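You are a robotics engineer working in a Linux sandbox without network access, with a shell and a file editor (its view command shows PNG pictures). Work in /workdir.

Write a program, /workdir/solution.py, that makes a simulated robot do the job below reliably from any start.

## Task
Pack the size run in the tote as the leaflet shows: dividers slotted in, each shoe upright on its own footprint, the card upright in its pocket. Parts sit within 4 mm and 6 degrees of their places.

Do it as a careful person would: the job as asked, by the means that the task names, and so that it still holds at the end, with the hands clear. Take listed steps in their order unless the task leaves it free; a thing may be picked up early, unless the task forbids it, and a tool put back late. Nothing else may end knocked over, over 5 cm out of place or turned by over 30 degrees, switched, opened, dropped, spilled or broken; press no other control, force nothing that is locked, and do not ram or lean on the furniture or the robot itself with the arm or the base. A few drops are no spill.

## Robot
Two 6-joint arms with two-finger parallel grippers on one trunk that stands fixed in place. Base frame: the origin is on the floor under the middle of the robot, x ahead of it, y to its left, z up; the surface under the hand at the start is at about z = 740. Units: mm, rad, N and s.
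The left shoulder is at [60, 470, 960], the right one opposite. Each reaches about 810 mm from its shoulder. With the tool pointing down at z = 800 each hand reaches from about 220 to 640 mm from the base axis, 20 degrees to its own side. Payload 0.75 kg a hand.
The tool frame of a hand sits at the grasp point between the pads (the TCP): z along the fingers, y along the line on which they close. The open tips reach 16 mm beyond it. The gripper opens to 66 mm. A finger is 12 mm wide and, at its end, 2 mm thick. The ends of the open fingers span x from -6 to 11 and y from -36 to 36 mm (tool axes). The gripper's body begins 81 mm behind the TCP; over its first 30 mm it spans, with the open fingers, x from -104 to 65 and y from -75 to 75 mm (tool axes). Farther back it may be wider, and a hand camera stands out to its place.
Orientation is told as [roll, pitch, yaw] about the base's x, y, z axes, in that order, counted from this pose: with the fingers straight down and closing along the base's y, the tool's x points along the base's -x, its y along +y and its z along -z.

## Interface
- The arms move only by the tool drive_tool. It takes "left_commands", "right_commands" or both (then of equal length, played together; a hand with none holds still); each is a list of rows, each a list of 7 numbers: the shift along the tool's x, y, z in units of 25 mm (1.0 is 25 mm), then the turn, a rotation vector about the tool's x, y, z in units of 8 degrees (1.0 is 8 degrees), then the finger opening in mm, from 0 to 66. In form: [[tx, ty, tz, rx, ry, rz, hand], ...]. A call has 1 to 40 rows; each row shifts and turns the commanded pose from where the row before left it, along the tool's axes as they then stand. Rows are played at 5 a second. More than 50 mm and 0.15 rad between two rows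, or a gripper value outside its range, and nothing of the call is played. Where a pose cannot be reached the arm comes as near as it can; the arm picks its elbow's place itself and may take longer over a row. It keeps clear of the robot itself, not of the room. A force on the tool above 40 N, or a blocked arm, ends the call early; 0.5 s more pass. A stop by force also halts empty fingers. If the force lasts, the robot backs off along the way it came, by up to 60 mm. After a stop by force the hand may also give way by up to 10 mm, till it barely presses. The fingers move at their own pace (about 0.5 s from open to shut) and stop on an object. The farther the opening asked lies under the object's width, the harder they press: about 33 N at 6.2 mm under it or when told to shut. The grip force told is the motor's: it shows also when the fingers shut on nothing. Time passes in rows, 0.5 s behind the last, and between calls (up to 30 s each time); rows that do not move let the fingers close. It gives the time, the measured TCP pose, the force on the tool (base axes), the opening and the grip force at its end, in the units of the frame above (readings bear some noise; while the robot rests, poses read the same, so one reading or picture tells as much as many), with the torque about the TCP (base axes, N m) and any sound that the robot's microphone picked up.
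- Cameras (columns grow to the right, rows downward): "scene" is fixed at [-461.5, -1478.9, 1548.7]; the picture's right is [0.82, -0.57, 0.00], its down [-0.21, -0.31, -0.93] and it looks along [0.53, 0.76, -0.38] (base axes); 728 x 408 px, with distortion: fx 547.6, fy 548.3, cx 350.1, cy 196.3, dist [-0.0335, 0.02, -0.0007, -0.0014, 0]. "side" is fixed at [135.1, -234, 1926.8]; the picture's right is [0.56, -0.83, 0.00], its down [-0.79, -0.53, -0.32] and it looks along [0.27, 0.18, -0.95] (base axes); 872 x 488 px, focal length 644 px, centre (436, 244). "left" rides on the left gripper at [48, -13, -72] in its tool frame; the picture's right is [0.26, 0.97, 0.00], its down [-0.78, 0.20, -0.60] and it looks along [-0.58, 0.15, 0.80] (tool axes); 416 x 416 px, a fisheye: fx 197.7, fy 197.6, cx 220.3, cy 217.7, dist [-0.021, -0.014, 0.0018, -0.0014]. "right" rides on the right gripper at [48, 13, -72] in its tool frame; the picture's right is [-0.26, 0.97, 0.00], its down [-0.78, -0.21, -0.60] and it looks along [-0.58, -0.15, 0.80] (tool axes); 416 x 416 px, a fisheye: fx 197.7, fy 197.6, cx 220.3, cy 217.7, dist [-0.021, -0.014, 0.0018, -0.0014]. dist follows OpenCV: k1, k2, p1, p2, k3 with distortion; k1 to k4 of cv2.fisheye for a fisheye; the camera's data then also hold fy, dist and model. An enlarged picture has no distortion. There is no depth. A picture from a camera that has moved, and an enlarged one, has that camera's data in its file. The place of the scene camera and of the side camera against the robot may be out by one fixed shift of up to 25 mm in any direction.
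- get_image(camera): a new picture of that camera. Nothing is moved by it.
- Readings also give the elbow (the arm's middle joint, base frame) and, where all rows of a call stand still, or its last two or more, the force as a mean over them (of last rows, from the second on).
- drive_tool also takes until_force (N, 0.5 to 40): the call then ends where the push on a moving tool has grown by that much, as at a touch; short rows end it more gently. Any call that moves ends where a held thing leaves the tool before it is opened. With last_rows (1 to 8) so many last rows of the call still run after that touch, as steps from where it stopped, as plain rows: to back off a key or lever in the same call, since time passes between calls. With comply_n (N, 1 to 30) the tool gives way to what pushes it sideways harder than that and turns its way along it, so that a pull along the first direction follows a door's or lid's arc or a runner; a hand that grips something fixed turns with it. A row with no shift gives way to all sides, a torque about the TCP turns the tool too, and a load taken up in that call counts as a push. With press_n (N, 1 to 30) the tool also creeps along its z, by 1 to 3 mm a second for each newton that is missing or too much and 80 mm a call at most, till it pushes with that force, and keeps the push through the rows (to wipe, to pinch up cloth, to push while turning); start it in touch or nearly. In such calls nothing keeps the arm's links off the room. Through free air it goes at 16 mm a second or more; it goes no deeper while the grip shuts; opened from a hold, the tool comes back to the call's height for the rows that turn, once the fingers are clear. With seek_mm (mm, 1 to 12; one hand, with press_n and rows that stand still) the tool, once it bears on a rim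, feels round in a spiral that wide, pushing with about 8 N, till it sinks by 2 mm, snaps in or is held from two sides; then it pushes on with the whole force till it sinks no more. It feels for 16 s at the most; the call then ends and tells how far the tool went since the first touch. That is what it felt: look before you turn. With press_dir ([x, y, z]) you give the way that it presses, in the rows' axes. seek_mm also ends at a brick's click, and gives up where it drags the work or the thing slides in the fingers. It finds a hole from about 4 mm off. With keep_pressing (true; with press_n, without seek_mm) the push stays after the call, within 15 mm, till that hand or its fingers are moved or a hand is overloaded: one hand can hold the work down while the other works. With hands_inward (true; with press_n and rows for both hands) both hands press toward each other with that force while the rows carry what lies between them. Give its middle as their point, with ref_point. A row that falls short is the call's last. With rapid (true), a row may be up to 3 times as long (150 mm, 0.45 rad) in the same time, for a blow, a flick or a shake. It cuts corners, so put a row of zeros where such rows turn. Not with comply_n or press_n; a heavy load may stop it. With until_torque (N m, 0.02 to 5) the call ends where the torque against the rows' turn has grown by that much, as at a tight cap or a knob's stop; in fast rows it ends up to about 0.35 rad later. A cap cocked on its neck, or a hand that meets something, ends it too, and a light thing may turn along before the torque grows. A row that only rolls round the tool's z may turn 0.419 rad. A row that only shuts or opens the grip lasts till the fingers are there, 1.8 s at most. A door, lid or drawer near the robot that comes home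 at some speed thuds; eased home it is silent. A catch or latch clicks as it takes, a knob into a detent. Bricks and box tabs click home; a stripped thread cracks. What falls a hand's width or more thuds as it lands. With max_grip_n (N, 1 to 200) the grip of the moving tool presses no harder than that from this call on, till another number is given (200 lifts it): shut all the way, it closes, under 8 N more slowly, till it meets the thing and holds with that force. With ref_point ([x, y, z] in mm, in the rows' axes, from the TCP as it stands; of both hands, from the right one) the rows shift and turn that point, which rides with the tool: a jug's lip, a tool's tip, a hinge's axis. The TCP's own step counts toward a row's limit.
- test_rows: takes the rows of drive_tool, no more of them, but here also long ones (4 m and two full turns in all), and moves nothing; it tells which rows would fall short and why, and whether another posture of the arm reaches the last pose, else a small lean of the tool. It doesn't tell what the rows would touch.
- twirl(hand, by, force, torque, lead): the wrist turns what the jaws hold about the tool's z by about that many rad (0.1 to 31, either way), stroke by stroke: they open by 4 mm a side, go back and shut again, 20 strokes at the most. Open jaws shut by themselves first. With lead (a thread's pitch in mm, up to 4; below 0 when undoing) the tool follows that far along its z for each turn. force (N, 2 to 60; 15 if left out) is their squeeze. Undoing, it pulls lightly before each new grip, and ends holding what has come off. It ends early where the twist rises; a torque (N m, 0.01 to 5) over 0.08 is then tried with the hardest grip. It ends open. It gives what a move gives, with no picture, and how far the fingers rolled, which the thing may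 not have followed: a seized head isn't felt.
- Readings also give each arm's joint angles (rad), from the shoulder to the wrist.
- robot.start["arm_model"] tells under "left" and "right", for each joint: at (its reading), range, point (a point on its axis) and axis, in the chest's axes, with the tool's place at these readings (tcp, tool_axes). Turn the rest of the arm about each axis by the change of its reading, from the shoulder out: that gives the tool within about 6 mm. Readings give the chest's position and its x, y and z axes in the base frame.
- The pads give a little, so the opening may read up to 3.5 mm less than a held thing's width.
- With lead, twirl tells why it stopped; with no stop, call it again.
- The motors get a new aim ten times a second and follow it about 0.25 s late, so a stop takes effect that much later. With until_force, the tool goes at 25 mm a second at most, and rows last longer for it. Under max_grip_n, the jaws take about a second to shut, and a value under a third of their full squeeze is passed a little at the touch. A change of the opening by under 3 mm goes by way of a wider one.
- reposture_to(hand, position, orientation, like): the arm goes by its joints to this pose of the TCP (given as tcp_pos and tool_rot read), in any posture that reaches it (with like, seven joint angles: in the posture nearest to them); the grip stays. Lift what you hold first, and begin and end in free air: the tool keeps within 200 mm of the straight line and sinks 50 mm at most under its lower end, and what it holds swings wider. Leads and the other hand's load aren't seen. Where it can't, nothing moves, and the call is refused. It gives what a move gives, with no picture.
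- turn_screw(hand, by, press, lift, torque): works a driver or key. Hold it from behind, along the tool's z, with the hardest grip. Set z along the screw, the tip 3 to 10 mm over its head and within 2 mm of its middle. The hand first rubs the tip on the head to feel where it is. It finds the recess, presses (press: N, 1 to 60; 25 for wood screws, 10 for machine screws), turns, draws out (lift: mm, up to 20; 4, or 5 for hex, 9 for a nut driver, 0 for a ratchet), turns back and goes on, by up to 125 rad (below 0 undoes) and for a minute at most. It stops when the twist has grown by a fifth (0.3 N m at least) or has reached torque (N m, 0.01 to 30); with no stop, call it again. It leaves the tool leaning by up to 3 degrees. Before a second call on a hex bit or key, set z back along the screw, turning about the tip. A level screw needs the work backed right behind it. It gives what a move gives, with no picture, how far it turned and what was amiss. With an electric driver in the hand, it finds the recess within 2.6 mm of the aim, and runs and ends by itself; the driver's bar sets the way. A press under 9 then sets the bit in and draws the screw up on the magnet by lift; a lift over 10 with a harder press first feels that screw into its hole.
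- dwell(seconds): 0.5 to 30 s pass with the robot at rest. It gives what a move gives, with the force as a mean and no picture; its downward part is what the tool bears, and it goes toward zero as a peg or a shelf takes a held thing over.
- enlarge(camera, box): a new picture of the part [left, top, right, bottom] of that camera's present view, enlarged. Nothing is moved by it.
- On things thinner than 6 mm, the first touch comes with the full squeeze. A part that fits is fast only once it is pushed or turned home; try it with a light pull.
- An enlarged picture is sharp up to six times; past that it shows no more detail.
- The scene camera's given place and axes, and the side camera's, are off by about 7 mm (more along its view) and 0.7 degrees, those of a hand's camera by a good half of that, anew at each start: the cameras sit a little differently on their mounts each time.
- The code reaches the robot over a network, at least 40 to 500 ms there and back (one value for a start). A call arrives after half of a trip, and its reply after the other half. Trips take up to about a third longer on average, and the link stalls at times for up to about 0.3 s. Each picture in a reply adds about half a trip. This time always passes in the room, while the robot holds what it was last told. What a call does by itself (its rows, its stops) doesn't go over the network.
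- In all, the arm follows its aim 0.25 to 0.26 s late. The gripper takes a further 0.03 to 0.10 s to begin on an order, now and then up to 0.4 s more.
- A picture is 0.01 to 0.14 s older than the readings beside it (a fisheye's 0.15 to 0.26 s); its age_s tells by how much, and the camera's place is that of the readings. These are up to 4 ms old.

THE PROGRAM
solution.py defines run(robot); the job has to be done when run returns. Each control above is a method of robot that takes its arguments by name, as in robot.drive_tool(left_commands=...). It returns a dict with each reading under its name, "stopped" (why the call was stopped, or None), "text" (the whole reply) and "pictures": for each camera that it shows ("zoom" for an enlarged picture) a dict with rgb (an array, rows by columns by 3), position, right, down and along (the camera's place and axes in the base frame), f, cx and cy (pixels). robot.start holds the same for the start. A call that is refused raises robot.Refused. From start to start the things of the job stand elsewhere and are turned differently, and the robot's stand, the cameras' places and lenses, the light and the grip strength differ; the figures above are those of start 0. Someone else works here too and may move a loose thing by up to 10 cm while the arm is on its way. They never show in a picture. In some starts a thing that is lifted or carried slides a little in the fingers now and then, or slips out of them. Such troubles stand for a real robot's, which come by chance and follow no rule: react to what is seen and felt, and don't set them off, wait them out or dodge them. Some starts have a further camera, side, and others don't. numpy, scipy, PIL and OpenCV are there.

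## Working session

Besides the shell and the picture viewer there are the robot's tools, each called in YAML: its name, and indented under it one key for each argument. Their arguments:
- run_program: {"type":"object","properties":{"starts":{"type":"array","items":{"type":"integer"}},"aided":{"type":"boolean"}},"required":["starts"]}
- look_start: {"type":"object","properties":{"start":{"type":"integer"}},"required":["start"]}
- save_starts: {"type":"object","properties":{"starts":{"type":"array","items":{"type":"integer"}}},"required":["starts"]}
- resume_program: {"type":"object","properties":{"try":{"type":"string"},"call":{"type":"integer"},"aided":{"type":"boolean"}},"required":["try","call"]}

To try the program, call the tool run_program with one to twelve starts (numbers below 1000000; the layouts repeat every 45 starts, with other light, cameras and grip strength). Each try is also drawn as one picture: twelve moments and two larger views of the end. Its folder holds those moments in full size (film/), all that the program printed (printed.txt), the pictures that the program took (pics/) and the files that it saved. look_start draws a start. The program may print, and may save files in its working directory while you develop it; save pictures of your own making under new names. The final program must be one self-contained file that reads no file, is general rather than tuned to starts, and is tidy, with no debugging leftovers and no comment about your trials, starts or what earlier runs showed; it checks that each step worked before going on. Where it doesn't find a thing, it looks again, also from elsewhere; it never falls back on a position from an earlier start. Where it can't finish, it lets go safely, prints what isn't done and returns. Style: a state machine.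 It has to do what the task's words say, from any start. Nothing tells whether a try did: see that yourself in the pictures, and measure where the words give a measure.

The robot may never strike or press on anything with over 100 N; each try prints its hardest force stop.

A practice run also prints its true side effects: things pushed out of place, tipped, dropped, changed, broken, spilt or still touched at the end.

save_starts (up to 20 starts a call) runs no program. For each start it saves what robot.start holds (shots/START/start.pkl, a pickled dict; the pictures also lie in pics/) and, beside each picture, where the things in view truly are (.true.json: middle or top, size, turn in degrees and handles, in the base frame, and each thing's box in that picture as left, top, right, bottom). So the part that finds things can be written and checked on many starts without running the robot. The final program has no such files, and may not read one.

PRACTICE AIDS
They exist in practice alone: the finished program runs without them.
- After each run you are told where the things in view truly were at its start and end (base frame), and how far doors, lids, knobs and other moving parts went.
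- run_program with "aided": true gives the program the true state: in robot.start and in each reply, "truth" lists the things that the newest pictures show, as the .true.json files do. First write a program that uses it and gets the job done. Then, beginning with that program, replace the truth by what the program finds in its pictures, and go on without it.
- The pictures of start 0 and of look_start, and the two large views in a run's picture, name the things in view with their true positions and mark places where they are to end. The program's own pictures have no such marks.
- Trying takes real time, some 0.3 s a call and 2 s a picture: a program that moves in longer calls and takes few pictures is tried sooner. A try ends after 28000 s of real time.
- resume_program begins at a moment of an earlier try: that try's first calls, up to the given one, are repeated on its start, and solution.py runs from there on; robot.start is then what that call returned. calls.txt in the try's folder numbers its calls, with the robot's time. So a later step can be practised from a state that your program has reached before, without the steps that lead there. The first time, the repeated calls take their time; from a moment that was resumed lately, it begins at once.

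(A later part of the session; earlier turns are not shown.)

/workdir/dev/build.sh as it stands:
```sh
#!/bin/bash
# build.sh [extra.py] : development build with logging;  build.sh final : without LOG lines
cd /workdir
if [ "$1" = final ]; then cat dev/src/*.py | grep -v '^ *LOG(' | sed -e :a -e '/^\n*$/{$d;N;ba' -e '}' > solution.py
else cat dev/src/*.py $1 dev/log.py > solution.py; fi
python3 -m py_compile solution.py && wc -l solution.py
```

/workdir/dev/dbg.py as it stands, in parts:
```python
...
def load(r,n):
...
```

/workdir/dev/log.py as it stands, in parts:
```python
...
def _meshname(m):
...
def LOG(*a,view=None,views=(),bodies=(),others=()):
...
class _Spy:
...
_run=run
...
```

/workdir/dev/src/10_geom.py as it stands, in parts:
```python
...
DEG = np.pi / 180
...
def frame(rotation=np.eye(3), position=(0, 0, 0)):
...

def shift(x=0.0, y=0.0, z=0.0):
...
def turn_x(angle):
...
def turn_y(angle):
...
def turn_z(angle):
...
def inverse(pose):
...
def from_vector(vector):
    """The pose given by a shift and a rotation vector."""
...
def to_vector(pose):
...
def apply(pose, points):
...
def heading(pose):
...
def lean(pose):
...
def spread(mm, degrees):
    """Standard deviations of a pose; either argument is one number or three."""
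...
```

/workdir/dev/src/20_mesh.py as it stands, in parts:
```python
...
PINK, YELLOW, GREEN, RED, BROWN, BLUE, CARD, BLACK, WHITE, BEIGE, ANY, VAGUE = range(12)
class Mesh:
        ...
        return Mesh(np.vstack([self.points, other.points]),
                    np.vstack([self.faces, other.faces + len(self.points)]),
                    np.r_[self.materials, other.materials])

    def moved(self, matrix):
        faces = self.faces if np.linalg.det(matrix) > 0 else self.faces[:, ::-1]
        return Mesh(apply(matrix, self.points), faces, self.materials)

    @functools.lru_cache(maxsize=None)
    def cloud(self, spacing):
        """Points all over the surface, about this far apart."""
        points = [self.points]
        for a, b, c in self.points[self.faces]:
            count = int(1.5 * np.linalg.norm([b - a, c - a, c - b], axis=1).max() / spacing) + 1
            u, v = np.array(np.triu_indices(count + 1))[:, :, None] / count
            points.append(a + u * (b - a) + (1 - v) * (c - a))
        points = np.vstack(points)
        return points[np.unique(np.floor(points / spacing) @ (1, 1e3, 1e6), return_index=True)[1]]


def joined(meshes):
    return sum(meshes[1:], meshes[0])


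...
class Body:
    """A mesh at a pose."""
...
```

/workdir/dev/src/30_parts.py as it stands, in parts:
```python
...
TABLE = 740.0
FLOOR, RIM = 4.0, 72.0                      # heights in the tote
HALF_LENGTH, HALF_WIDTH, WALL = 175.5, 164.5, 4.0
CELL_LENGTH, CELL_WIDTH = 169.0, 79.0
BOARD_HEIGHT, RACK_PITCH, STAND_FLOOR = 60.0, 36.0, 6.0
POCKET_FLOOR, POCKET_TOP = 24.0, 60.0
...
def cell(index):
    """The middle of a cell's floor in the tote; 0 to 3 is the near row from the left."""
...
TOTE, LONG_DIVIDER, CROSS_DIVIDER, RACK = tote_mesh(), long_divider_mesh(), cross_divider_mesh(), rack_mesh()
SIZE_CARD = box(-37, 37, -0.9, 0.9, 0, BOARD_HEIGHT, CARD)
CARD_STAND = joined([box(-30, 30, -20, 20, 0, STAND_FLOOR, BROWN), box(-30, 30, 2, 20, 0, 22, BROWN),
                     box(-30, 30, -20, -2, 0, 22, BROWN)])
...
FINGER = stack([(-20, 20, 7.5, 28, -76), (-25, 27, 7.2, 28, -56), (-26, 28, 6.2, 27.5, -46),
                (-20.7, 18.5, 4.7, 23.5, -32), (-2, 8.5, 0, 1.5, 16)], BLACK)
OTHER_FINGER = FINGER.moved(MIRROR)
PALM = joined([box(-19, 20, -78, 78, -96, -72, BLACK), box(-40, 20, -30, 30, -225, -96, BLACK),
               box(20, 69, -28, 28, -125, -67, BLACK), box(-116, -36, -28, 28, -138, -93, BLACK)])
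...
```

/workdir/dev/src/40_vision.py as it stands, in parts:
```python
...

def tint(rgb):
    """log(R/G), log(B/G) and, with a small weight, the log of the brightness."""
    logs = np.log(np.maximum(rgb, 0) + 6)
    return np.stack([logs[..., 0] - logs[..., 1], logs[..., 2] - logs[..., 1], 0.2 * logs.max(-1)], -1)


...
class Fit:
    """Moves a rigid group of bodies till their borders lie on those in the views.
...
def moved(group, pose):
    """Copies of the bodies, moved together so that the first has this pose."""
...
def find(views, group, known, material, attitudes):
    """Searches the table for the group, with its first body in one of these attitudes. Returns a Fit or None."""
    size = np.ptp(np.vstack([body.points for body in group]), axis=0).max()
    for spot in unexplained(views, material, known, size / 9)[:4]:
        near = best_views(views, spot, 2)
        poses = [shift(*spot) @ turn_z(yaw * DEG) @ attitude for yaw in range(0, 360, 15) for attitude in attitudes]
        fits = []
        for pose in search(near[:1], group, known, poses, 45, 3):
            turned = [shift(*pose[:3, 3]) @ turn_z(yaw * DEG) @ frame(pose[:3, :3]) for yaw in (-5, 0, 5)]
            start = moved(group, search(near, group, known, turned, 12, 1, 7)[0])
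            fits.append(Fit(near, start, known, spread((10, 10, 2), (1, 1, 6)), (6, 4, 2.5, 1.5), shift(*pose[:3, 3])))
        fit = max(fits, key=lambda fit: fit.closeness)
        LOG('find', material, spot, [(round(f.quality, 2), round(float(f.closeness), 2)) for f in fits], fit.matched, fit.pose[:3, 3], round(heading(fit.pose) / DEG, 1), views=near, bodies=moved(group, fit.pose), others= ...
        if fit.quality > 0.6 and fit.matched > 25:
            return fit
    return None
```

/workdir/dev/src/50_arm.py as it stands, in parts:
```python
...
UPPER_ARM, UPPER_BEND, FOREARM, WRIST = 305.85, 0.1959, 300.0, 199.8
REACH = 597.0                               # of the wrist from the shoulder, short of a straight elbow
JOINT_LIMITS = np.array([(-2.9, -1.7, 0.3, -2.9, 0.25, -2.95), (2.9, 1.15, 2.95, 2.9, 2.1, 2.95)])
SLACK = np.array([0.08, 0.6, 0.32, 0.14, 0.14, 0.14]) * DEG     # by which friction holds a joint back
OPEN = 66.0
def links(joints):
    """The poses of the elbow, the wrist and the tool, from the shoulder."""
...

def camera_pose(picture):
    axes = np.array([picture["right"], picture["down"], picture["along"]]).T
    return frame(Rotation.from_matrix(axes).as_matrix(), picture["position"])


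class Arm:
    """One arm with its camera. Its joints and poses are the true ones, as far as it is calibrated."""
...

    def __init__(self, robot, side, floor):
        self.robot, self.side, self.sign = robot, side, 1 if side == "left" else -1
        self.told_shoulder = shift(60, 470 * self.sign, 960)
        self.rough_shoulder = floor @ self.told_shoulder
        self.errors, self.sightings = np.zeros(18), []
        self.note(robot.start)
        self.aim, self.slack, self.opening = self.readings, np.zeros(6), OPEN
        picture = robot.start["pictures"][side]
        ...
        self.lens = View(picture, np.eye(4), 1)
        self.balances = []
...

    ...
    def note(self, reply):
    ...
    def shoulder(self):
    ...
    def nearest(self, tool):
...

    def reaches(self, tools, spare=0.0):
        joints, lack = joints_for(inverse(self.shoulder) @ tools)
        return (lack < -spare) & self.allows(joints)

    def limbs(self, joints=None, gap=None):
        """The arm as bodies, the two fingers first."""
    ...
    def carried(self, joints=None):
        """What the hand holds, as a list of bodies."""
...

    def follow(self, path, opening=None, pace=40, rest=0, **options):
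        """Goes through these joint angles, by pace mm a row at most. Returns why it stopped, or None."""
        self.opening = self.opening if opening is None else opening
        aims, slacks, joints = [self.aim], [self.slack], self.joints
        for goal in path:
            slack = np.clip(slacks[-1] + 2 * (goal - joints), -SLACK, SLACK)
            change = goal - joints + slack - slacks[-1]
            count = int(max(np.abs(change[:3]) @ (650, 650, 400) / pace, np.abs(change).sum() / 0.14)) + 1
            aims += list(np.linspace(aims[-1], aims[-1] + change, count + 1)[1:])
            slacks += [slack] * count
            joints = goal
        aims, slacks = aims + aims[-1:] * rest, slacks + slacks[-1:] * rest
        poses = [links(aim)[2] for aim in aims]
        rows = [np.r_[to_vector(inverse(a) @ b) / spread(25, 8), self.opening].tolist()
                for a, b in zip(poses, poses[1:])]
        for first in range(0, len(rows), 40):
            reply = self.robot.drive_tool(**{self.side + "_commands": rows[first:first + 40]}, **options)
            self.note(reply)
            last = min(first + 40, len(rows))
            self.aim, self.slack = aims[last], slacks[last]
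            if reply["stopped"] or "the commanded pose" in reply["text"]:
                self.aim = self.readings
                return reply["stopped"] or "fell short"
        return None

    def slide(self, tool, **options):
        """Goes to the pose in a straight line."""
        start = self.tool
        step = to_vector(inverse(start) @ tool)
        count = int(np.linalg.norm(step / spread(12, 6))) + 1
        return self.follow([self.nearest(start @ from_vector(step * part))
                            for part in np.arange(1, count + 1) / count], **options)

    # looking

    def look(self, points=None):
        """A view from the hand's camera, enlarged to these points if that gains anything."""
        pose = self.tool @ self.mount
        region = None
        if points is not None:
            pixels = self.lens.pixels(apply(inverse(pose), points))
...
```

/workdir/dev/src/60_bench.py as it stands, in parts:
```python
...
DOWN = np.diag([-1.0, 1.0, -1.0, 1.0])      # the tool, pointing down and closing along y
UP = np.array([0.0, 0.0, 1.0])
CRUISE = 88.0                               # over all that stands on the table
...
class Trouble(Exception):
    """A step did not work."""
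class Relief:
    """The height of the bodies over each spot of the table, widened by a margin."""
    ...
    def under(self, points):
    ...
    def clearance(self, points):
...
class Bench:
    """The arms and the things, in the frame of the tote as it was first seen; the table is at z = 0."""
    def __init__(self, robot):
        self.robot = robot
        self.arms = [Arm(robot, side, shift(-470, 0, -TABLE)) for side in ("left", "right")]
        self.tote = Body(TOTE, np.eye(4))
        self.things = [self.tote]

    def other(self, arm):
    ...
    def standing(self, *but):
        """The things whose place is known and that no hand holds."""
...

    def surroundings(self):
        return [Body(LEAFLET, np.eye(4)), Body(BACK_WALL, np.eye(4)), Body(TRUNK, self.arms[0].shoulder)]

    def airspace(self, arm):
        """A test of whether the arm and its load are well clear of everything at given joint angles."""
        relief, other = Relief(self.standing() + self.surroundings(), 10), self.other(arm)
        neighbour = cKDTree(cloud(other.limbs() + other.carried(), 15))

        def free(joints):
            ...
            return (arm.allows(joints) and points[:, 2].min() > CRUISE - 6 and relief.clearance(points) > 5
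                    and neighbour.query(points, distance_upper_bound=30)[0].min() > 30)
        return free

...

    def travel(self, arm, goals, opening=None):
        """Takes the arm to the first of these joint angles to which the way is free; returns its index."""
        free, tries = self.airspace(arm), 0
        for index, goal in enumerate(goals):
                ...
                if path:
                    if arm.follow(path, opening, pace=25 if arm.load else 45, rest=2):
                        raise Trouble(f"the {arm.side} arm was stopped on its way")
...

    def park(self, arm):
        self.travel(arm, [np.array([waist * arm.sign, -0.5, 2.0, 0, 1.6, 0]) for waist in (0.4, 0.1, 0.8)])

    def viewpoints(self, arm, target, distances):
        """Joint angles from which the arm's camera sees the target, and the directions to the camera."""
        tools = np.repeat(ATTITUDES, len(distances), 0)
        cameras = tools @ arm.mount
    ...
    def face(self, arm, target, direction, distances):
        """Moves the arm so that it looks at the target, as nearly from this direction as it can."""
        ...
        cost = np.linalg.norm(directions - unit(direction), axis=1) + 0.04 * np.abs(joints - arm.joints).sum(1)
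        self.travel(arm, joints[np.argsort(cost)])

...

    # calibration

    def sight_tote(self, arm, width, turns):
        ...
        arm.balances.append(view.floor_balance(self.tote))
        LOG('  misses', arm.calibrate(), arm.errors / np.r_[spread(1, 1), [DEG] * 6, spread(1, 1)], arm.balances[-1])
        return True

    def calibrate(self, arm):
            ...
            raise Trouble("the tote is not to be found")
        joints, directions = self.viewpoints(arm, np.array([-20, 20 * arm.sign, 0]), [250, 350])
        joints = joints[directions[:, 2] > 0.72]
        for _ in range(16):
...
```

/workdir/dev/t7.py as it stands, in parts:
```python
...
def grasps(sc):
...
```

View /workdir/tmp/a.png

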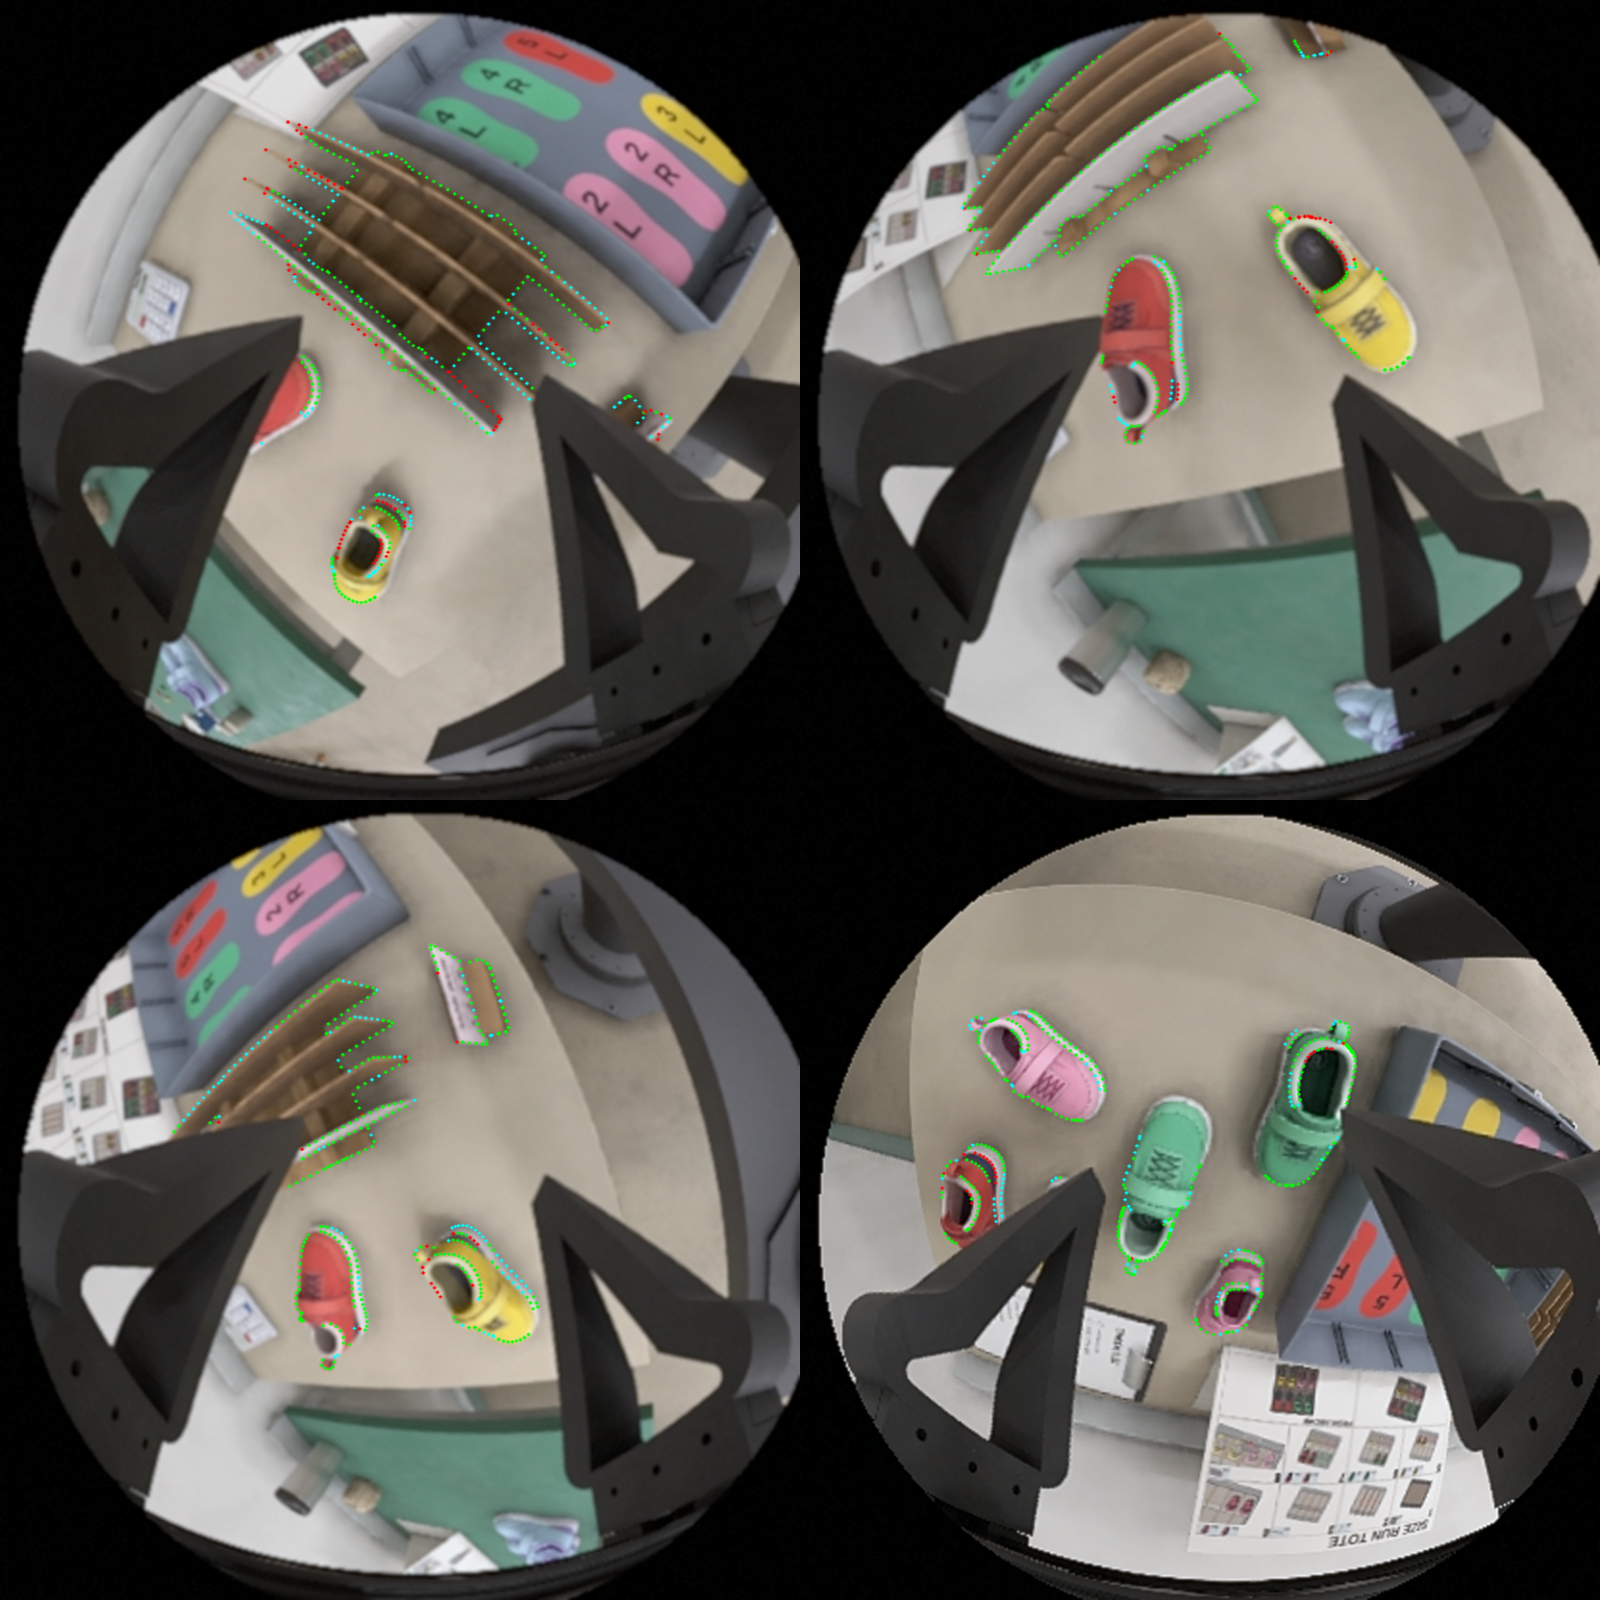

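```bash
cd /workdir && python3 - <<'E'
p='dev/src/20_mesh.py'; s=open(p).read()
a=s.index('    @functools.lru_cache'); b=s.index('\n\ndef joined')
s=s[:a]+'''    @functools.lru_cache(maxsize=None)
    def cloud(self, spacing):
        """Points along all edges, at most this far apart."""
        return np.vstack([self.points] + [np.linspace(a, b, int(np.linalg.norm(b - a) / spacing) + 2)[1:-1]
                                          for a, b in self.points[self.edges]])
'''+s[b:]
open(p,'w').write(s)
p='dev/src/40_vision.py'; s=open(p).read()
s=s.replace("fits.append(Fit(near, start, known, spread((10, 10, 2), (1, 1, 6)), (6, 4, 2.5, 1.5), shift(*pose[:3, 3])))","fits.append(Fit(near[:1], start, known, ON_TABLE, (6, 4, 2.5, 1.5), shift(*pose[:3, 3])))")
s=s.replace('def tint(rgb):','def tint(rgb):',1).replace(''']]), 2)
''',''']]), 2)
ON_TABLE = spread((10, 10, 1.5), (0.7, 0.7, 6))     # how far a standing thing may be from where it is expected
''',1)
open(p,'w').write(s)
p='dev/src/50_arm.py'; s=open(p).read()
a=s.index('    def follow('); b=s.index('    # looking')
s=s[:a]+'''    def follow(self, path, opening=None, pace=40, rest=0, **options):
        """Goes through these joint angles, by pace mm a row at most. Returns why it stopped, or None."""
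        self.opening = self.opening if opening is None else opening
        aims, slacks, joints = [self.aim], [self.slack], self.joints
        for goal in path:
            slack = np.clip(slacks[-1] + 2 * (goal - joints), -SLACK, SLACK)
            aim = aims[-1] + goal - joints + slack - slacks[-1]
            steps = steps_between(np.linspace(aims[-1], aim, 9)).reshape(-1, 2, 3)
            count = int(8 * (np.linalg.norm(steps, axis=2) / (pace, pace / 330)).max()) + 1
            aims += list(np.linspace(aims[-1], aim, count + 1)[1:])
            slacks, joints = slacks + [slack] * count, goal
        aims, slacks = aims + aims[-1:] * rest, slacks + slacks[-1:] * rest
        for first in range(0, len(aims) - 1, 40):
            batch = np.array(aims[first:first + 41])
            rows = [row + [float(self.opening)] for row in (steps_between(batch) / spread(25, 8)).tolist()]
            reply = self.robot.drive_tool(**{self.side + "_commands": rows}, **options)
            for arm in self.pair:
                arm.note(reply)
            self.aim, self.slack = batch[-1], slacks[first + len(rows)]
            if "on the row's line" in reply["text"]:
                line = np.linspace(batch[:-1], batch[1:], 20).reshape(-1, 6)
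                places = np.array([links(aim)[2][:3, 3] for aim in line])
                self.aim = line[np.linalg.norm(places - links(self.readings)[2][:3, 3], axis=1).argmin()]
            elif reply["stopped"] or "the commanded pose" in reply["text"]:
                self.aim = self.readings
            if reply["stopped"]:
                return reply["stopped"]
        return None

    def slide(self, *tools, **options):
        """Goes from pose to pose in straight lines."""
        path = []
        for start, end in zip((self.tool,) + tools, tools):
            step = to_vector(inverse(start) @ end)
            count = int(np.linalg.norm(step / spread(12, 6))) + 1
            path += [self.nearest(start @ from_vector(step * part / count)) for part in range(1, count + 1)]
        return self.follow(path, **options)

    def grip(self, opening):
        self.follow([], min(opening, OPEN), rest=2)

    def stray(self, tool):
        """How far the load, or else the fingertips, are aside from where this pose would put them."""
        points = apply(self.hold, self.load.mesh.points) if self.load else [(0, -25, 12), (0, 25, 12)]
        return np.linalg.norm((apply(self.tool, points) - apply(tool, points))[:, :2], axis=1).max()

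    def settle(self, tool, tolerance):
        """Corrects the pose till it is within the tolerance. It does not rise, which would undo that."""
        for _ in range(6):
            LOG('    settle', round(self.stray(tool), 1), round(self.tool[2, 3] - tool[2, 3], 1))
            if self.stray(tool) < tolerance:
                return
            self.slide(shift(z=np.clip(self.tool[2, 3] - tool[2, 3], -2.5, 0)) @ tool)

    def lower(self, tool, force=9):
        """Goes down to the pose unless it meets something; returns by how much it stayed above it."""
        for _ in range(3):
            if not self.slide(tool, until_force=force):
                break
            height = self.tool[2, 3]
            self.slide(shift(z=max(height - 3 - tool[2, 3], 0)) @ tool)
            if self.tool[2, 3] > height - 1.5:
                break
        LOG('    lower', round(self.stray(tool), 1), round(self.tool[2, 3] - tool[2, 3], 1), 'z', round(self.tool[2, 3], 1), self.force, self.gap)
        return self.tool[2, 3] - tool[2, 3]

    def rise(self, height):
        """Goes straight up till the hand and its load are at least this high."""
        for _ in range(3):
            lack = height - min(body.points[:, 2].min() for body in self.limbs()[:3] + self.carried())
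            if lack > 0:
                self.slide(shift(z=lack + 5) @ self.tool, pace=20)

'''+s[b:]
s=s.replace('''def camera_pose(''','''def steps_between(path):
    """The shift and turn, in the tool's axes, from each set of joint angles to the next."""
    poses = [links(joints)[2] for joints in path]
    return np.array([to_vector(inverse(a) @ b) for a, b in zip(poses, poses[1:])])


def camera_pose(''')
s=s.replace("def __init__(self, robot, side, floor):","def __init__(self, robot, side, pair, floor):").replace("        self.told_shoulder =","        self.pair = pair\n        self.told_shoulder =")
s=s.replace('''    def reaches(self, tools, spare=0.0):''','''    def reaches(self, tools):''').replace("(lack < -spare)","(lack < -SPARE)").replace('''REACH = 597.0                               # of the wrist from the shoulder, short of a straight elbow
''','''REACH, SPARE = 603.0, 6.0                   # of the wrist from the shoulder; what plans leave for corrections
''')
open(p,'w').write(s)

p='dev/src/60_bench.py'; s=open(p).read()
s=s.replace('''        self.arms = [Arm(robot, side, shift(-470, 0, -TABLE)) for side in ("left", "right")]
''','''        self.arms = []
        self.arms += [Arm(robot, side, self.arms, shift(-470, 0, -TABLE)) for side in ("left", "right")]
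''')
s=s.replace('''        neighbour = cKDTree(cloud(other.limbs() + other.carried(), 15))
''','''        points = cloud(other.limbs() + other.carried(), 15)
        neighbour = cKDTree(np.vstack([points - UP * drop for drop in drops]))
''').replace('def airspace(self, arm):\n        """A test of whether the arm and its load are well clear of everything at given joint angles."""','def airspace(self, arm, drops):\n        """A test of whether the arm and its load are clear of everything at given joint angles.\n\n        The other arm counts where it is when it has gone down by each of the drops.\n        """')
s=s.replace("distance_upper_bound=30)[0].min() > 30","distance_upper_bound=22)[0].min() > 22")
s=s.replace("def travel(self, arm, goals, opening=None):","def travel(self, arm, goals, opening=None, drops=(0,)):").replace("self.airspace(arm), 0","self.airspace(arm, drops), 0").replace("pace=25 if arm.load else 45, rest=2","pace=30 if arm.load else 47, rest=1")
s=s.replace("self.travel(arm, joints[np.argsort(cost)])","self.travel(arm, joints[np.argsort(cost)], OPEN, (0, 45, 90) if self.other(arm).load else (0,))")
s=s.replace('''    def park(self, arm):
        self.travel(arm, [np.array([waist * arm.sign, -0.5, 2.0, 0, 1.6, 0]) for waist in (0.4, 0.1, 0.8)])
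''','''    def park(self, arm):
        """Draws the arm back, out of the other arm's way."""
        if arm.sign * (arm.shoulder[1, 3] - arm.tool[1, 3]) > 130:
            self.travel(arm, [np.array([waist * arm.sign, -0.2, 1.9, 0, 1.4, arm.joints[5] * 0.7])
                              for waist in (-0.1, 0.3, 0.7)])
''')
s=s.replace("[250, 350])\n        joints = joints[directions[:, 2] > 0.72]","[250, 350, 450])\n        joints = joints[directions[:, 2] > 0.62]")
s=s.replace("LOG('  misses', arm.calibrate(), arm.errors / np.r_[spread(1, 1), [DEG] * 6, spread(1, 1)], arm.balances[-1])","misses = arm.calibrate()\n        LOG('  misses', misses, arm.errors / np.r_[spread(1, 1), [DEG] * 6, spread(1, 1)], arm.balances[-1]) if len(misses) > 9 else None")
open(p,'w').write(s)
E
cat > dev/src/70_plan.py <<'E'
# ---------------------------------------------------------------- planning

FINGERTIPS = shift(-3, 0, -12)              # the tool, from the point where the pads meet a thing
LEG_COST = 2.5                              # of one more regrasp, against the costs of awkward grasps


def grasp_table(spots, pitches, rolls, flips):
    """Poses of the tool in a part's frame and their costs, cheapest first; each choice comes with its cost."""
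    table = sorted((sum(cost for _, cost in choice), [value for value, _ in choice])
                   for choice in itertools.product(spots, pitches, rolls, flips))[:700]
    poses = [shift(*spot) @ turn_y(-pitch * DEG) @ turn_x(roll * DEG) @ DOWN @ turn_z(flip * DEG) @ FINGERTIPS
             for _, (spot, pitch, roll, flip) in table]
    return np.array(poses), np.array([cost for cost, _ in table])


@functools.lru_cache(maxsize=None)
def hand_cloud(gap):
    fingers = [Body(FINGER, shift(y=gap / 2)), Body(OTHER_FINGER, shift(y=-gap / 2))]
    tips = cloud(fingers, 3)
    return np.vstack([tips[tips[:, 2] > -25], cloud(fingers + [Body(PALM, np.eye(4))], 25)])


class Part(Body):
    """A thing to be packed. Its place is given in the tote; width is what the fingers close on."""

    def __init__(self, name, mesh, material, place, width):
        super().__init__(mesh)
        self.name, self.material, self.place, self.width = name, material, place, width
        self.stand = None
        self.packed, self.troubles = False, 0


class Board(Part):
    """A divider or the card; it fits either way round."""

    turns = (np.eye(4), turn_z(np.pi))

    def __init__(self, name, mesh, material, place, depth):
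        super().__init__(name, mesh, material, place, np.ptp(mesh.points[:, 1]))
        self.half = mesh.points[:, 0].max()
        offsets = [x for x in (0, 14, 26, 45, 70, 100) if x < self.half and (x or mesh is not LONG_DIVIDER)]
        self.grasps, self.costs = grasp_table(
            [((x, 0, BOARD_HEIGHT - depth), (x / 60) ** 2) for x in {*offsets, *(-x for x in offsets)}],
            [(pitch, (pitch / 40) ** 2) for pitch in range(-60, 61, 10)], [(0, 0)], [(0, 0), (180, 0)])

    def opening(self, in_tote):
        return 24.0


class Shoe(Part):
    turns = (np.eye(4),)

    def __init__(self, index):
        colour, scale = index // 2, SHOE_SCALES[index // 2]
        name = f"{('left', 'right')[index % 2]} {('pink', 'yellow', 'green', 'red')[colour]} shoe"
        super().__init__(name, SHOES[index], colour, cell(index), 48 * scale)
        self.grasps, self.costs = grasp_table(
            [((x * scale, 0, top * scale - depth), cost)
             for x, top, depth, cost in ((-20, 62, 13, 0), (-20, 62, 9, 0.6), (-33, 58, 9, 1.8))],
            [(pitch, (pitch / (30 if pitch > 0 else 18)) ** 2) for pitch in range(-20, 56, 5)],
            [(roll, (roll / 7) ** 2) for roll in range(-12, 13, 4)], [(0, 0), (180, 0.45)])

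    def opening(self, in_tote):
        return self.width + 8 if in_tote else OPEN


class Leg:
    """One arm takes a part by a grasp and brings it to a goal; with a taker, to the other hand."""

    def __init__(self, arm, grasp, goal, taker=None):
        self.arm, self.grasp, self.goal, self.taker = arm, grasp, goal, taker


class Planner:
    """Finds the cheapest way for a part from where it is to its place, among these obstacles."""

    def __init__(self, bench, part, obstacles):
        self.bench, self.part, self.obstacles = bench, part, obstacles
        self.relief = Relief(obstacles + bench.surroundings(), 0)
        self.goals = [bench.tote.pose @ part.place @ turn for turn in part.turns]

    def reachable(self, poses):
        """Per arm, pose and grasp: whether the arm can hold the part there and lift it."""
        tools = np.array(poses)[:, None] @ self.part.grasps
        lifted = tools + shift(z=CRUISE + 4) - np.eye(4)
        return np.array([arm.reaches(tools) & arm.reaches(lifted) for arm in self.bench.arms])

    def roomy(self, pose):
        """Per grasp: whether there is room for the hand with the part at this pose."""
        inside = self.bench.in_tote(pose)
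        points = hand_cloud(self.part.width if inside else self.part.opening(False) + 4)
        tools = pose @ self.part.grasps
        return self.relief.clearance(points @ tools[:, :3, :3].transpose(0, 2, 1) + tools[:, None, :3, 3]) > 0

    def free_spots(self):
        """Poses on the table and in empty cells at which a shoe can be put down for a regrasp."""
        tote, relief = self.bench.tote.pose, Relief(self.obstacles, 14)
        table = [tote @ shift(x, y * side) @ turn_z(yaw * DEG) for x in range(-135, 130, 35)
                 for y in (215, 235, 260, 310, 370) for side in (1, -1) for yaw in range(0, 360, 30)]
        table = [pose for pose in table if not relief.under(apply(pose, self.part.mesh.points)).any()]
        cells = [tote @ cell(index) for index in range(8)]
        return table + [pose for pose in cells if self.relief.under(apply(pose, SHOES[0].points)).max() < 2 * FLOOR]

    def by_relays(self, spots, ends=None):
        """The cost and the legs of the best way via these spots; ends are other goals, each with its cost."""
        ends = [(goal, 0.0) for goal in self.goals] if ends is None else ends
        poses = [self.part.pose] + spots + [pose for pose, _ in ends]
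        usable, checked = self.reachable(poses), set()
        while True:
            remaining = np.r_[np.full(1 + len(spots), np.inf), [cost for _, cost in ends]]
            for _ in range(3):
                onward = np.where(usable, remaining[:, None], np.inf)
                onward[:, 0] = np.inf
                total = np.where(usable, (onward.min(1) + self.part.costs + LEG_COST)[:, None], np.inf)
                remaining[:1 + len(spots)] = total.min((0, 2))[:1 + len(spots)]
            if remaining[0] == np.inf:
                return np.inf, []
            stops, legs = [0], []
            while stops[-1] <= len(spots):
                arm, grasp = divmod(total[:, stops[-1]].argmin(), len(self.part.costs))
                stops.append(onward[arm, :, grasp].argmin())
                legs.append(Leg(self.bench.arms[arm], self.part.grasps[grasp], poses[stops[-1]]))
            if checked.issuperset(stops):
                return remaining[0], legs
            for stop in set(stops) - checked:
                usable[:, stop] &= self.roomy(poses[stop])
            checked.update(stops)

    def by_hand_over(self, limit):
        """The cost and the leg of the best way through the air from hand to hand, if it is under the limit."""
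        part, arms = self.part, self.bench.arms
        poses = [part.pose] + self.goals
        usable = self.reachable(poses) & np.array([self.roomy(pose) for pose in poses])
        ways = sorted((part.costs[first] + part.costs[second] + 1.5 * LEG_COST, giver, first, second, goal)
                      for giver, first in np.argwhere(usable[:, 0])
                      for goal, second in np.argwhere(usable[1 - giver, 1:]))
        hand = hand_cloud(part.opening(False))
        tree = cKDTree(hand)
        for cost, giver, first, second, goal in itertools.takewhile(lambda way: way[0] < limit, ways):
            between = inverse(part.grasps[first]) @ part.grasps[second]
            if tree.query(apply(between, hand), distance_upper_bound=20)[0].min() > 20:
                taker = Leg(arms[1 - giver], part.grasps[second], self.goals[goal])
                meeting = self.meeting(arms[giver], part.grasps[first], taker)
                if meeting is not None:
                    return cost, [Leg(arms[giver], part.grasps[first], meeting, taker)]
        return np.inf, []

    def meeting(self, giver, grasp, taker):
        """A pose in the air at which both hands can hold the part, or None."""
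        middle = sum(arm.shoulder[:3, 3] for arm in self.bench.arms) / 2
        relief = Relief(self.obstacles + self.bench.surroundings(), 14)
        found = []
        for x, y, z, yaw in itertools.product((300, 380), (0, -70, 70), (130, 190), range(0, 360, 30)):
            pose = shift(middle[0] + x, middle[1] + y, z) @ turn_z(yaw * DEG)
            holds = [(giver, pose @ grasp), (taker.arm, pose @ taker.grasp)]
            if all(arm.reaches(np.array([tool, tool @ BACK_OFF])).all() for arm, tool in holds):
                joints = np.array([arm.nearest(tool) for arm, tool in holds])
                found.append((((joints - (0, 0, 1.5, 0, 1.2, 0)) ** 2 @ (1, 1, 1, 1, 1, 0.3)).sum(), pose, joints))
        for _, pose, joints in sorted(found, key=lambda entry: entry[0])[:12]:
            one, two = (cloud(arm.limbs(angles)[2:4], 15) for arm, angles in zip((giver, taker.arm), joints))
            if cKDTree(one).query(two)[0].min() > 24 and relief.clearance(np.vstack([one, two])) > 20:
                return pose
        return None

    def best(self):
        cost, legs = self.by_relays([])
        if isinstance(self.part, Board):
            return min((cost, legs), self.by_hand_over(cost), key=lambda way: way[0])
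        return (cost, legs) if cost < 2 * LEG_COST else self.by_relays(self.free_spots())


E
python3 - <<'E'
p='/workdir/dev/src/70_plan.py'; s=open(p).read()
s=s.replace("LEG_COST = 2.5 ","BACK_OFF = shift(z=-55)                     # of a hand from a board that the other one holds\nLEG_COST = 2.5 ")
open(p,'w').write(s)
p='/workdir/dev/src/60_bench.py'; s=open(p).read()
s=s.replace('''    def surroundings(self):''','''    def in_tote(self, pose):
        return (np.abs((inverse(self.tote.pose) @ pose)[:2, 3]) < (HALF_LENGTH + 8, HALF_WIDTH)).all()

    def surroundings(self):''')
s=s.replace('''    # calibration
''','''    def anchor(self, view, others):
        """Corrects the view's pose by what it shows of the tote."""
        fit = Fit([view], [self.tote], others, spread(1.5, 0.25), (4, 2, 1.2), view.pose)
        LOG('    anchor', round(fit.quality, 2), fit.matched, fit.vector / spread(1, 1))
        if fit.quality > 0.5:
            view.pose = inverse(fit.motion) @ view.pose
            view.covers = moved(view.covers, inverse(fit.motion) @ view.covers[0].pose)

    # calibration
''')
open(p,'w').write(s)
E
cat > dev/src/80_job.py <<'E'
# ---------------------------------------------------------------- the job

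class Job:
    """The state machine. Each state is a method that returns the next one."""

    def __init__(self, robot):
        self.bench = Bench(robot)
        self.rack, self.card_stand = Body(RACK), Body(CARD_STAND)
        self.dividers = [Board(f"{name} long divider", LONG_DIVIDER, BROWN, shift(0, side * CELL_WIDTH, FLOOR), 18)
                         for name, side in (("right", -1), ("middle", 0), ("left", 1))]
        self.dividers.append(Board("cross divider", CROSS_DIVIDER, WHITE, shift(z=FLOOR) @ turn_z(-90 * DEG), 16))
        self.shoes = [Shoe(index) for index in range(8)]
        self.card = Board("card", SIZE_CARD, CARD, shift(-HALF_LENGTH - 1.8, 0, POCKET_FLOOR) @ turn_z(-90 * DEG), 6)
        self.parts = self.dividers + self.shoes + [self.card]
        self.bench.things += [self.rack, self.card_stand] + self.parts
        self.part = self.leg = None

    def run(self):
        state = self.calibrate
        while state:
            LOG('==', state.__name__, self.part and self.part.name)
            state = state()

    # helpers

    def group(self, part):
        """The part, and its stand with all else that is on it."""
        if part.stand is None:
            return [part]
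        return [part, part.stand] + [other for other in self.parts if other.stand is part.stand and other is not part]

    def settle_group(self, group, pose):
        for body, copy in zip(group, moved(group, pose)):
            body.pose = copy.pose

    def nearer_arm(self, pose):
        return min(self.bench.arms, key=lambda arm: np.linalg.norm(arm.shoulder[:3, 3] - pose[:3, 3]))

    def refit(self, part, view):
        group = self.group(part)
        others = self.bench.standing(*group)
        fit = Fit([view], group, others, ON_TABLE, (6, 3, 1.5), shift(*part.pose[:3, 3]))
        LOG('  refit', part.name, round(fit.quality, 2), fit.matched, fit.vector / spread(1, 1), view=view, bodies=moved(group, fit.pose), others=others)
        if fit.quality < 0.5:
            raise Trouble(f"the {part.name} is not where it was")
        self.settle_group(group, fit.pose)
        return fit

    def view_from_above(self, part):
        arm = self.nearer_arm(part.pose)
        self.bench.park(self.bench.other(arm))
        self.bench.face(arm, part.points.mean(0), UP, [230, 280])
        return self.bench.look(arm, part.points)

    def measure_load(self, arm, sigma):
        bench, part = self.bench, arm.load
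        held = arm.carried()
        others = bench.standing()
        around = np.vstack([held[0].points * (1, 1, 0) + (x, y, 0) for x, y in ((-40, -40), (40, 40), (-40, 40), (40, -40))] + [held[0].points])
        views = [bench.look(arm), bench.look(bench.other(arm), around)]
        for view in views:
            bench.anchor(view, others + held)
        fit = Fit(views, held, others, sigma, (7, 4, 2, 1.2), frame(held[0].pose[:3, :3], (arm.tool @ inverse(FINGERTIPS))[:3, 3]))
        LOG('  load', part.name, round(fit.quality, 2), fit.matched, fit.vector / spread(1, 1), fit.sigma / spread(1, 1), TRUE(self, part, fit.pose), views=views, bodies=[Body(part.mesh, fit.pose), bench.tote], others=others)
        if fit.quality < 0.4:
            raise Trouble(f"the {part.name} is not in the hand")
        arm.hold = inverse(arm.tool) @ fit.pose

    # states

    def calibrate(self):
        for arm in self.bench.arms:
            self.bench.calibrate(arm)
        return self.survey

    def survey(self):
        bench, views = self.bench, []
        for arm in bench.arms[::-1]:
            for x, y in ((-70, 290), (70, 290), (70, 490), (-70, 490)):
                bench.face(arm, np.array([x, y * arm.sign, 0]), np.array([-0.15, 0, 1]), [340])
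                views.append(bench.look(arm))
        LOG('survey', views=views)
        for stand, parts in ((self.rack, self.dividers), (self.card_stand, [self.card])):
            group = [Body(stand.mesh, np.eye(4))]
            group += [Body(part.mesh, shift(0, RACK_PITCH * (index - (len(parts) - 1) / 2), STAND_FLOOR))
                      for index, part in enumerate(parts)]
            fit = find(views, group, bench.standing(), BROWN, [np.eye(4)])
            for body, copy in zip([stand] + parts, moved(group, fit.pose)):
                body.pose, body.stand = copy.pose, stand
        for shoe in self.shoes:
            shoe.pose = find(views, [Body(shoe.mesh, np.eye(4))], bench.standing(), shoe.material, [np.eye(4)]).pose
        return self.tell_feet

    def tell_feet(self):
        for pair in zip(self.shoes[::2], self.shoes[1::2]):
            votes = []
            for shoe, twin in (pair, pair[::-1]):
                view = self.view_from_above(shoe)
                self.refit(shoe, view)
                own, mirrored = (Fit([view], [Body(mesh, shoe.pose)], self.bench.standing(shoe), ON_TABLE, (1.5, 1))
                                 for mesh in (shoe.mesh, twin.mesh))
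                votes.append(own.closeness - mirrored.closeness)
            LOG('feet', np.array(votes))
            if sum(votes) < 0:
                pair[0].pose, pair[1].pose = pair[1].pose, pair[0].pose
        return self.choose

    def choose(self):
        SAVE(self)
        self.part = next((part for part in self.parts if not part.packed), None)
        return self.plan if self.part else None

    def plan(self):
        cost, legs = Planner(self.bench, self.part, self.bench.standing(self.part)).best()
        LOG('plan', round(cost, 2), *[DESCRIBE(leg) for leg in legs])
        if not legs:
            raise Trouble(f"no way to bring the {self.part.name} to its place")
        self.leg = legs[0]
        return self.pick

    def pick(self):
        bench, part, arm = self.bench, self.part, self.leg.arm
        bench.park(bench.other(arm))
        opening = part.opening(bench.in_tote(part.pose))
        tool = part.pose @ self.leg.grasp
        lift = CRUISE + 4 - apply(tool, hand_cloud(OPEN))[:, 2].min()
        bench.travel(arm, [arm.nearest(shift(z=lift + more) @ tool) for more in (35, 0, 70)], OPEN)
        self.refit(part, bench.look(arm))
        tool = part.pose @ self.leg.grasp
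        arm.slide(shift(z=lift) @ tool, opening=opening)
        arm.slide(shift(z=lift - 12) @ tool)
        arm.settle(shift(z=lift - 12) @ tool, 1.5)
        if arm.lower(tool) > 4:
            raise Trouble(f"the fingers met something over the {part.name}")
        arm.settle(tool, 1.2)
        arm.grip(0)
        LOG('  gap', arm.gap, part.width)
        arm.load, arm.hold, part.stand = part, inverse(arm.tool) @ part.pose, None
        arm.rise(CRUISE)
        LOG('  gap', arm.gap)
        return self.hand_over if self.leg.taker else self.carry

    def hand_over(self):
        bench, part, giver, leg = self.bench, self.part, self.leg.arm, self.leg.taker
        bench.travel(giver, [giver.nearest(self.leg.goal @ inverse(giver.hold))])
        bench.face(leg.arm, giver.carried()[0].points.mean(0), np.array([-1, 0.3 * leg.arm.sign, 0.8]), [280, 340])
        self.measure_load(giver, spread((3, 2, 3), (2, 4, 1.5)))
        tool = giver.tool @ giver.hold @ leg.grasp
        bench.travel(leg.arm, [leg.arm.nearest(tool @ BACK_OFF)], part.opening(False))
        leg.arm.slide(tool @ shift(z=-25))
        leg.arm.slide(tool)
        leg.arm.settle(tool, 1.0)
        leg.arm.grip(0)
        LOG('  gap', leg.arm.gap, giver.gap)
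        leg.arm.load, leg.arm.hold = part, inverse(leg.arm.tool) @ giver.tool @ giver.hold
        giver.load = None
        giver.grip(part.opening(False))
        giver.slide(giver.tool @ BACK_OFF)
        bench.park(giver)
        self.leg = leg
        return self.carry

    def carry(self):
        bench, part, arm, goal = self.bench, self.part, self.leg.arm, self.leg.goal
        watcher = bench.other(arm)
        tool = shift(z=CRUISE + 4 - goal[2, 3]) @ goal @ inverse(arm.hold)
        bench.travel(arm, [arm.nearest(shift(z=more) @ tool) for more in (12, 30, 60)])
        arm.slide(tool)
        if part is self.card or part.mesh is CROSS_DIVIDER:
            direction = np.array([-1, 0.4 * watcher.sign, 1])
        else:
            direction = np.array([-0.1, watcher.sign, 0.9])
        bench.face(watcher, arm.carried()[0].points.mean(0) - 30 * UP, direction, [280, 340, 420])
        self.measure_load(arm, spread((3, 2, 3), (3, 4, 2)))
        return self.pocket if part is self.card else self.slot if isinstance(part, Board) else self.set_down

    def slot(self):
        arm, part, goal = self.leg.arm, self.part, self.leg.goal

        def tool(along, height, slope=0.0):
            corner = shift(part.half)
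            return goal @ shift(along, 0, height - FLOOR) @ corner @ turn_y(slope) @ inverse(corner) @ inverse(arm.hold)

        slope = 2 * DEG
        arm.slide(tool(-3, RIM + 12, slope))
        arm.slide(tool(-3, RIM + 6, slope))
        self.measure_load(arm, spread(1.5, 0.7))
        arm.slide(tool(-3, RIM + 3, slope))
        arm.settle(tool(-3, RIM + 3, slope), 1.0)
        arm.lower(tool(-3, RIM - 4.5, slope))
        arm.slide(tool(2, RIM - 4.5, slope))
        arm.slide(tool(2, RIM - 4.5))
        LOG('  level', arm.force, TRUE(self, part, arm.tool @ arm.hold))
        arm.lower(tool(0, RIM - 16))
        arm.lower(tool(0, 36))
        arm.lower(tool(0, FLOOR - 2))
        return self.release

    def pocket(self):
        arm, goal = self.leg.arm, self.leg.goal
        inward = self.bench.tote.pose[:3, 0]

        def tool(gap, height):
            return shift(*(UP * (height - POCKET_FLOOR) - inward * gap)) @ goal @ inverse(arm.hold)

        arm.slide(tool(5, RIM + 8))
        self.measure_load(arm, spread(1.5, 0.7))
        arm.lower(tool(4, POCKET_TOP + 4))
        arm.settle(tool(0, POCKET_TOP + 4), 0.7)
        arm.lower(tool(-1, POCKET_TOP - 6))
        arm.lower(tool(0, POCKET_FLOOR + 1))
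        return self.release

    def set_down(self):
        arm = self.leg.arm
        tool = self.leg.goal @ inverse(arm.hold)
        arm.slide(shift(z=RIM + 2) @ tool)
        for height in (30, 12, 5):
            arm.lower(shift(z=height) @ tool)
        arm.settle(shift(z=4) @ tool, 1.0)
        arm.lower(shift(z=-1) @ tool)
        return self.release

    def release(self):
        arm, part = self.leg.arm, self.part
        part.pose, arm.load = arm.tool @ arm.hold, None
        arm.grip(part.width + 8)
        arm.rise(CRUISE + 30)
        arm.grip(OPEN)
        return self.check

    def check(self):
        bench, part, arm = self.bench, self.part, self.leg.arm
        part.pose = self.leg.goal
        views = [bench.look(arm), bench.look(bench.other(arm), np.vstack([part.points - 40, part.points + 40]))]
        for view in views:
            bench.anchor(view, bench.standing())
        fit = Fit(views, [part], bench.standing(), spread(4, 3), (7, 4, 2, 1.2))
        LOG('  check', part.name, round(fit.quality, 2), fit.matched, fit.vector / spread(1, 1), fit.sigma / spread(1, 1), TRUE(self, part, fit.pose), views=views, bodies=[Body(part.mesh, fit.pose)], others=bench.standing(part))
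        part.pose = fit.pose
        part.packed = np.linalg.norm((bench.tote.pose @ part.place - self.leg.goal)[:3, 3]) < 5
        if fit.quality < 0.4 or np.abs(fit.vector / spread(6, 5)).max() > 1:
            raise Trouble("bad")
        return self.choose


def run(robot):
    Job(robot).run()
E
cat >> dev/log.py <<'E'
def DESCRIBE(leg):
    g=leg.grasp@inverse(FINGERTIPS); z=g[:3,2]
    return f"[{leg.arm.side} at {g[:3,3].round()} pitch {np.arctan2(z[0],-z[2])/DEG:.0f} roll {np.arcsin(z[1])/DEG:.0f} flip {int(g[1,1]<0)} -> {leg.goal[:3,3].round()} {heading(leg.goal)/DEG:.0f} {DESCRIBE(leg.taker) if leg.taker else ''}]"
def TRUE(job,part,pose):
    T=_ST['truth']
    if not T: return ''
    for t in T:
        if 'tote' in t['name']: _ST['o']=np.array([t['centre'][0]+3.5,t['centre'][1],740])
    if 'o' not in _ST: return ''
    P=part.mesh.points; c=apply(pose,[0,0,P[:,2].max()/2 if isinstance(part,Board) else 37.5*P[:,2].max()/76.3])
    C=[t for t in T if t['name'].endswith(part.name.split()[-1])]
    if not C: return 'true?'
    t=min(C,key=lambda t:np.linalg.norm(t['centre']-_ST['o']-c))
    return f"est {c.round(1)} {heading(pose)/DEG:.1f} {lean(pose)/DEG:.1f} true {t['centre']-_ST['o']} {t['yaw']+90*('shoe' in t['name'])} {t['tilt']}"
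class _P(pickle.Pickler):
    def persistent_id(s,o):
        if isinstance(o,_Spy): return 'robot'
        if isinstance(o,Mesh): return _meshname(o)
        if isinstance(o,type) and o.__name__ in globals() and globals()[o.__name__] is o and o.__module__==Job.__module__: return o.__name__
def SAVE(job):
    os.makedirs('s',exist_ok=True)
    with open(f"s/{_ST['calls']}.pkl",'wb') as f: _P(f).dump((job,_ST.get('o')))
def run(robot):
    spy=_Spy(robot)
    try:
        if robot.start.get('t',1)>0:
            name,call=open('/workdir/dev/resume.txt').read().split()
            class U(pickle.Unpickler):
                def persistent_load(s,i): return spy if i=='robot' else eval(i)
            job,o=U(open(f'/workdir/runs/{name}/s/{call}.pkl','rb')).load(); _ST['calls']=int(call)
            if o is not None: _ST['o']=o
            Job.calibrate=lambda s:s.choose
            job.run()
        else: _run(spy)
    except Exception: LOG(traceback.format_exc()); print(traceback.format_exc()[-500:])
    finally: LOG('END real',round(time.time()-_T0),'sim',round(_ST.get('sim',0)),'cpu',round(time.process_time()))
E
sed -i "s/grep -v '^ \*LOG('/grep -v '^ *\\\\(LOG\\\\|SAVE\\\\)('/" dev/build.sh; dev/build.sh
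```

```text
1520 solution.py
```

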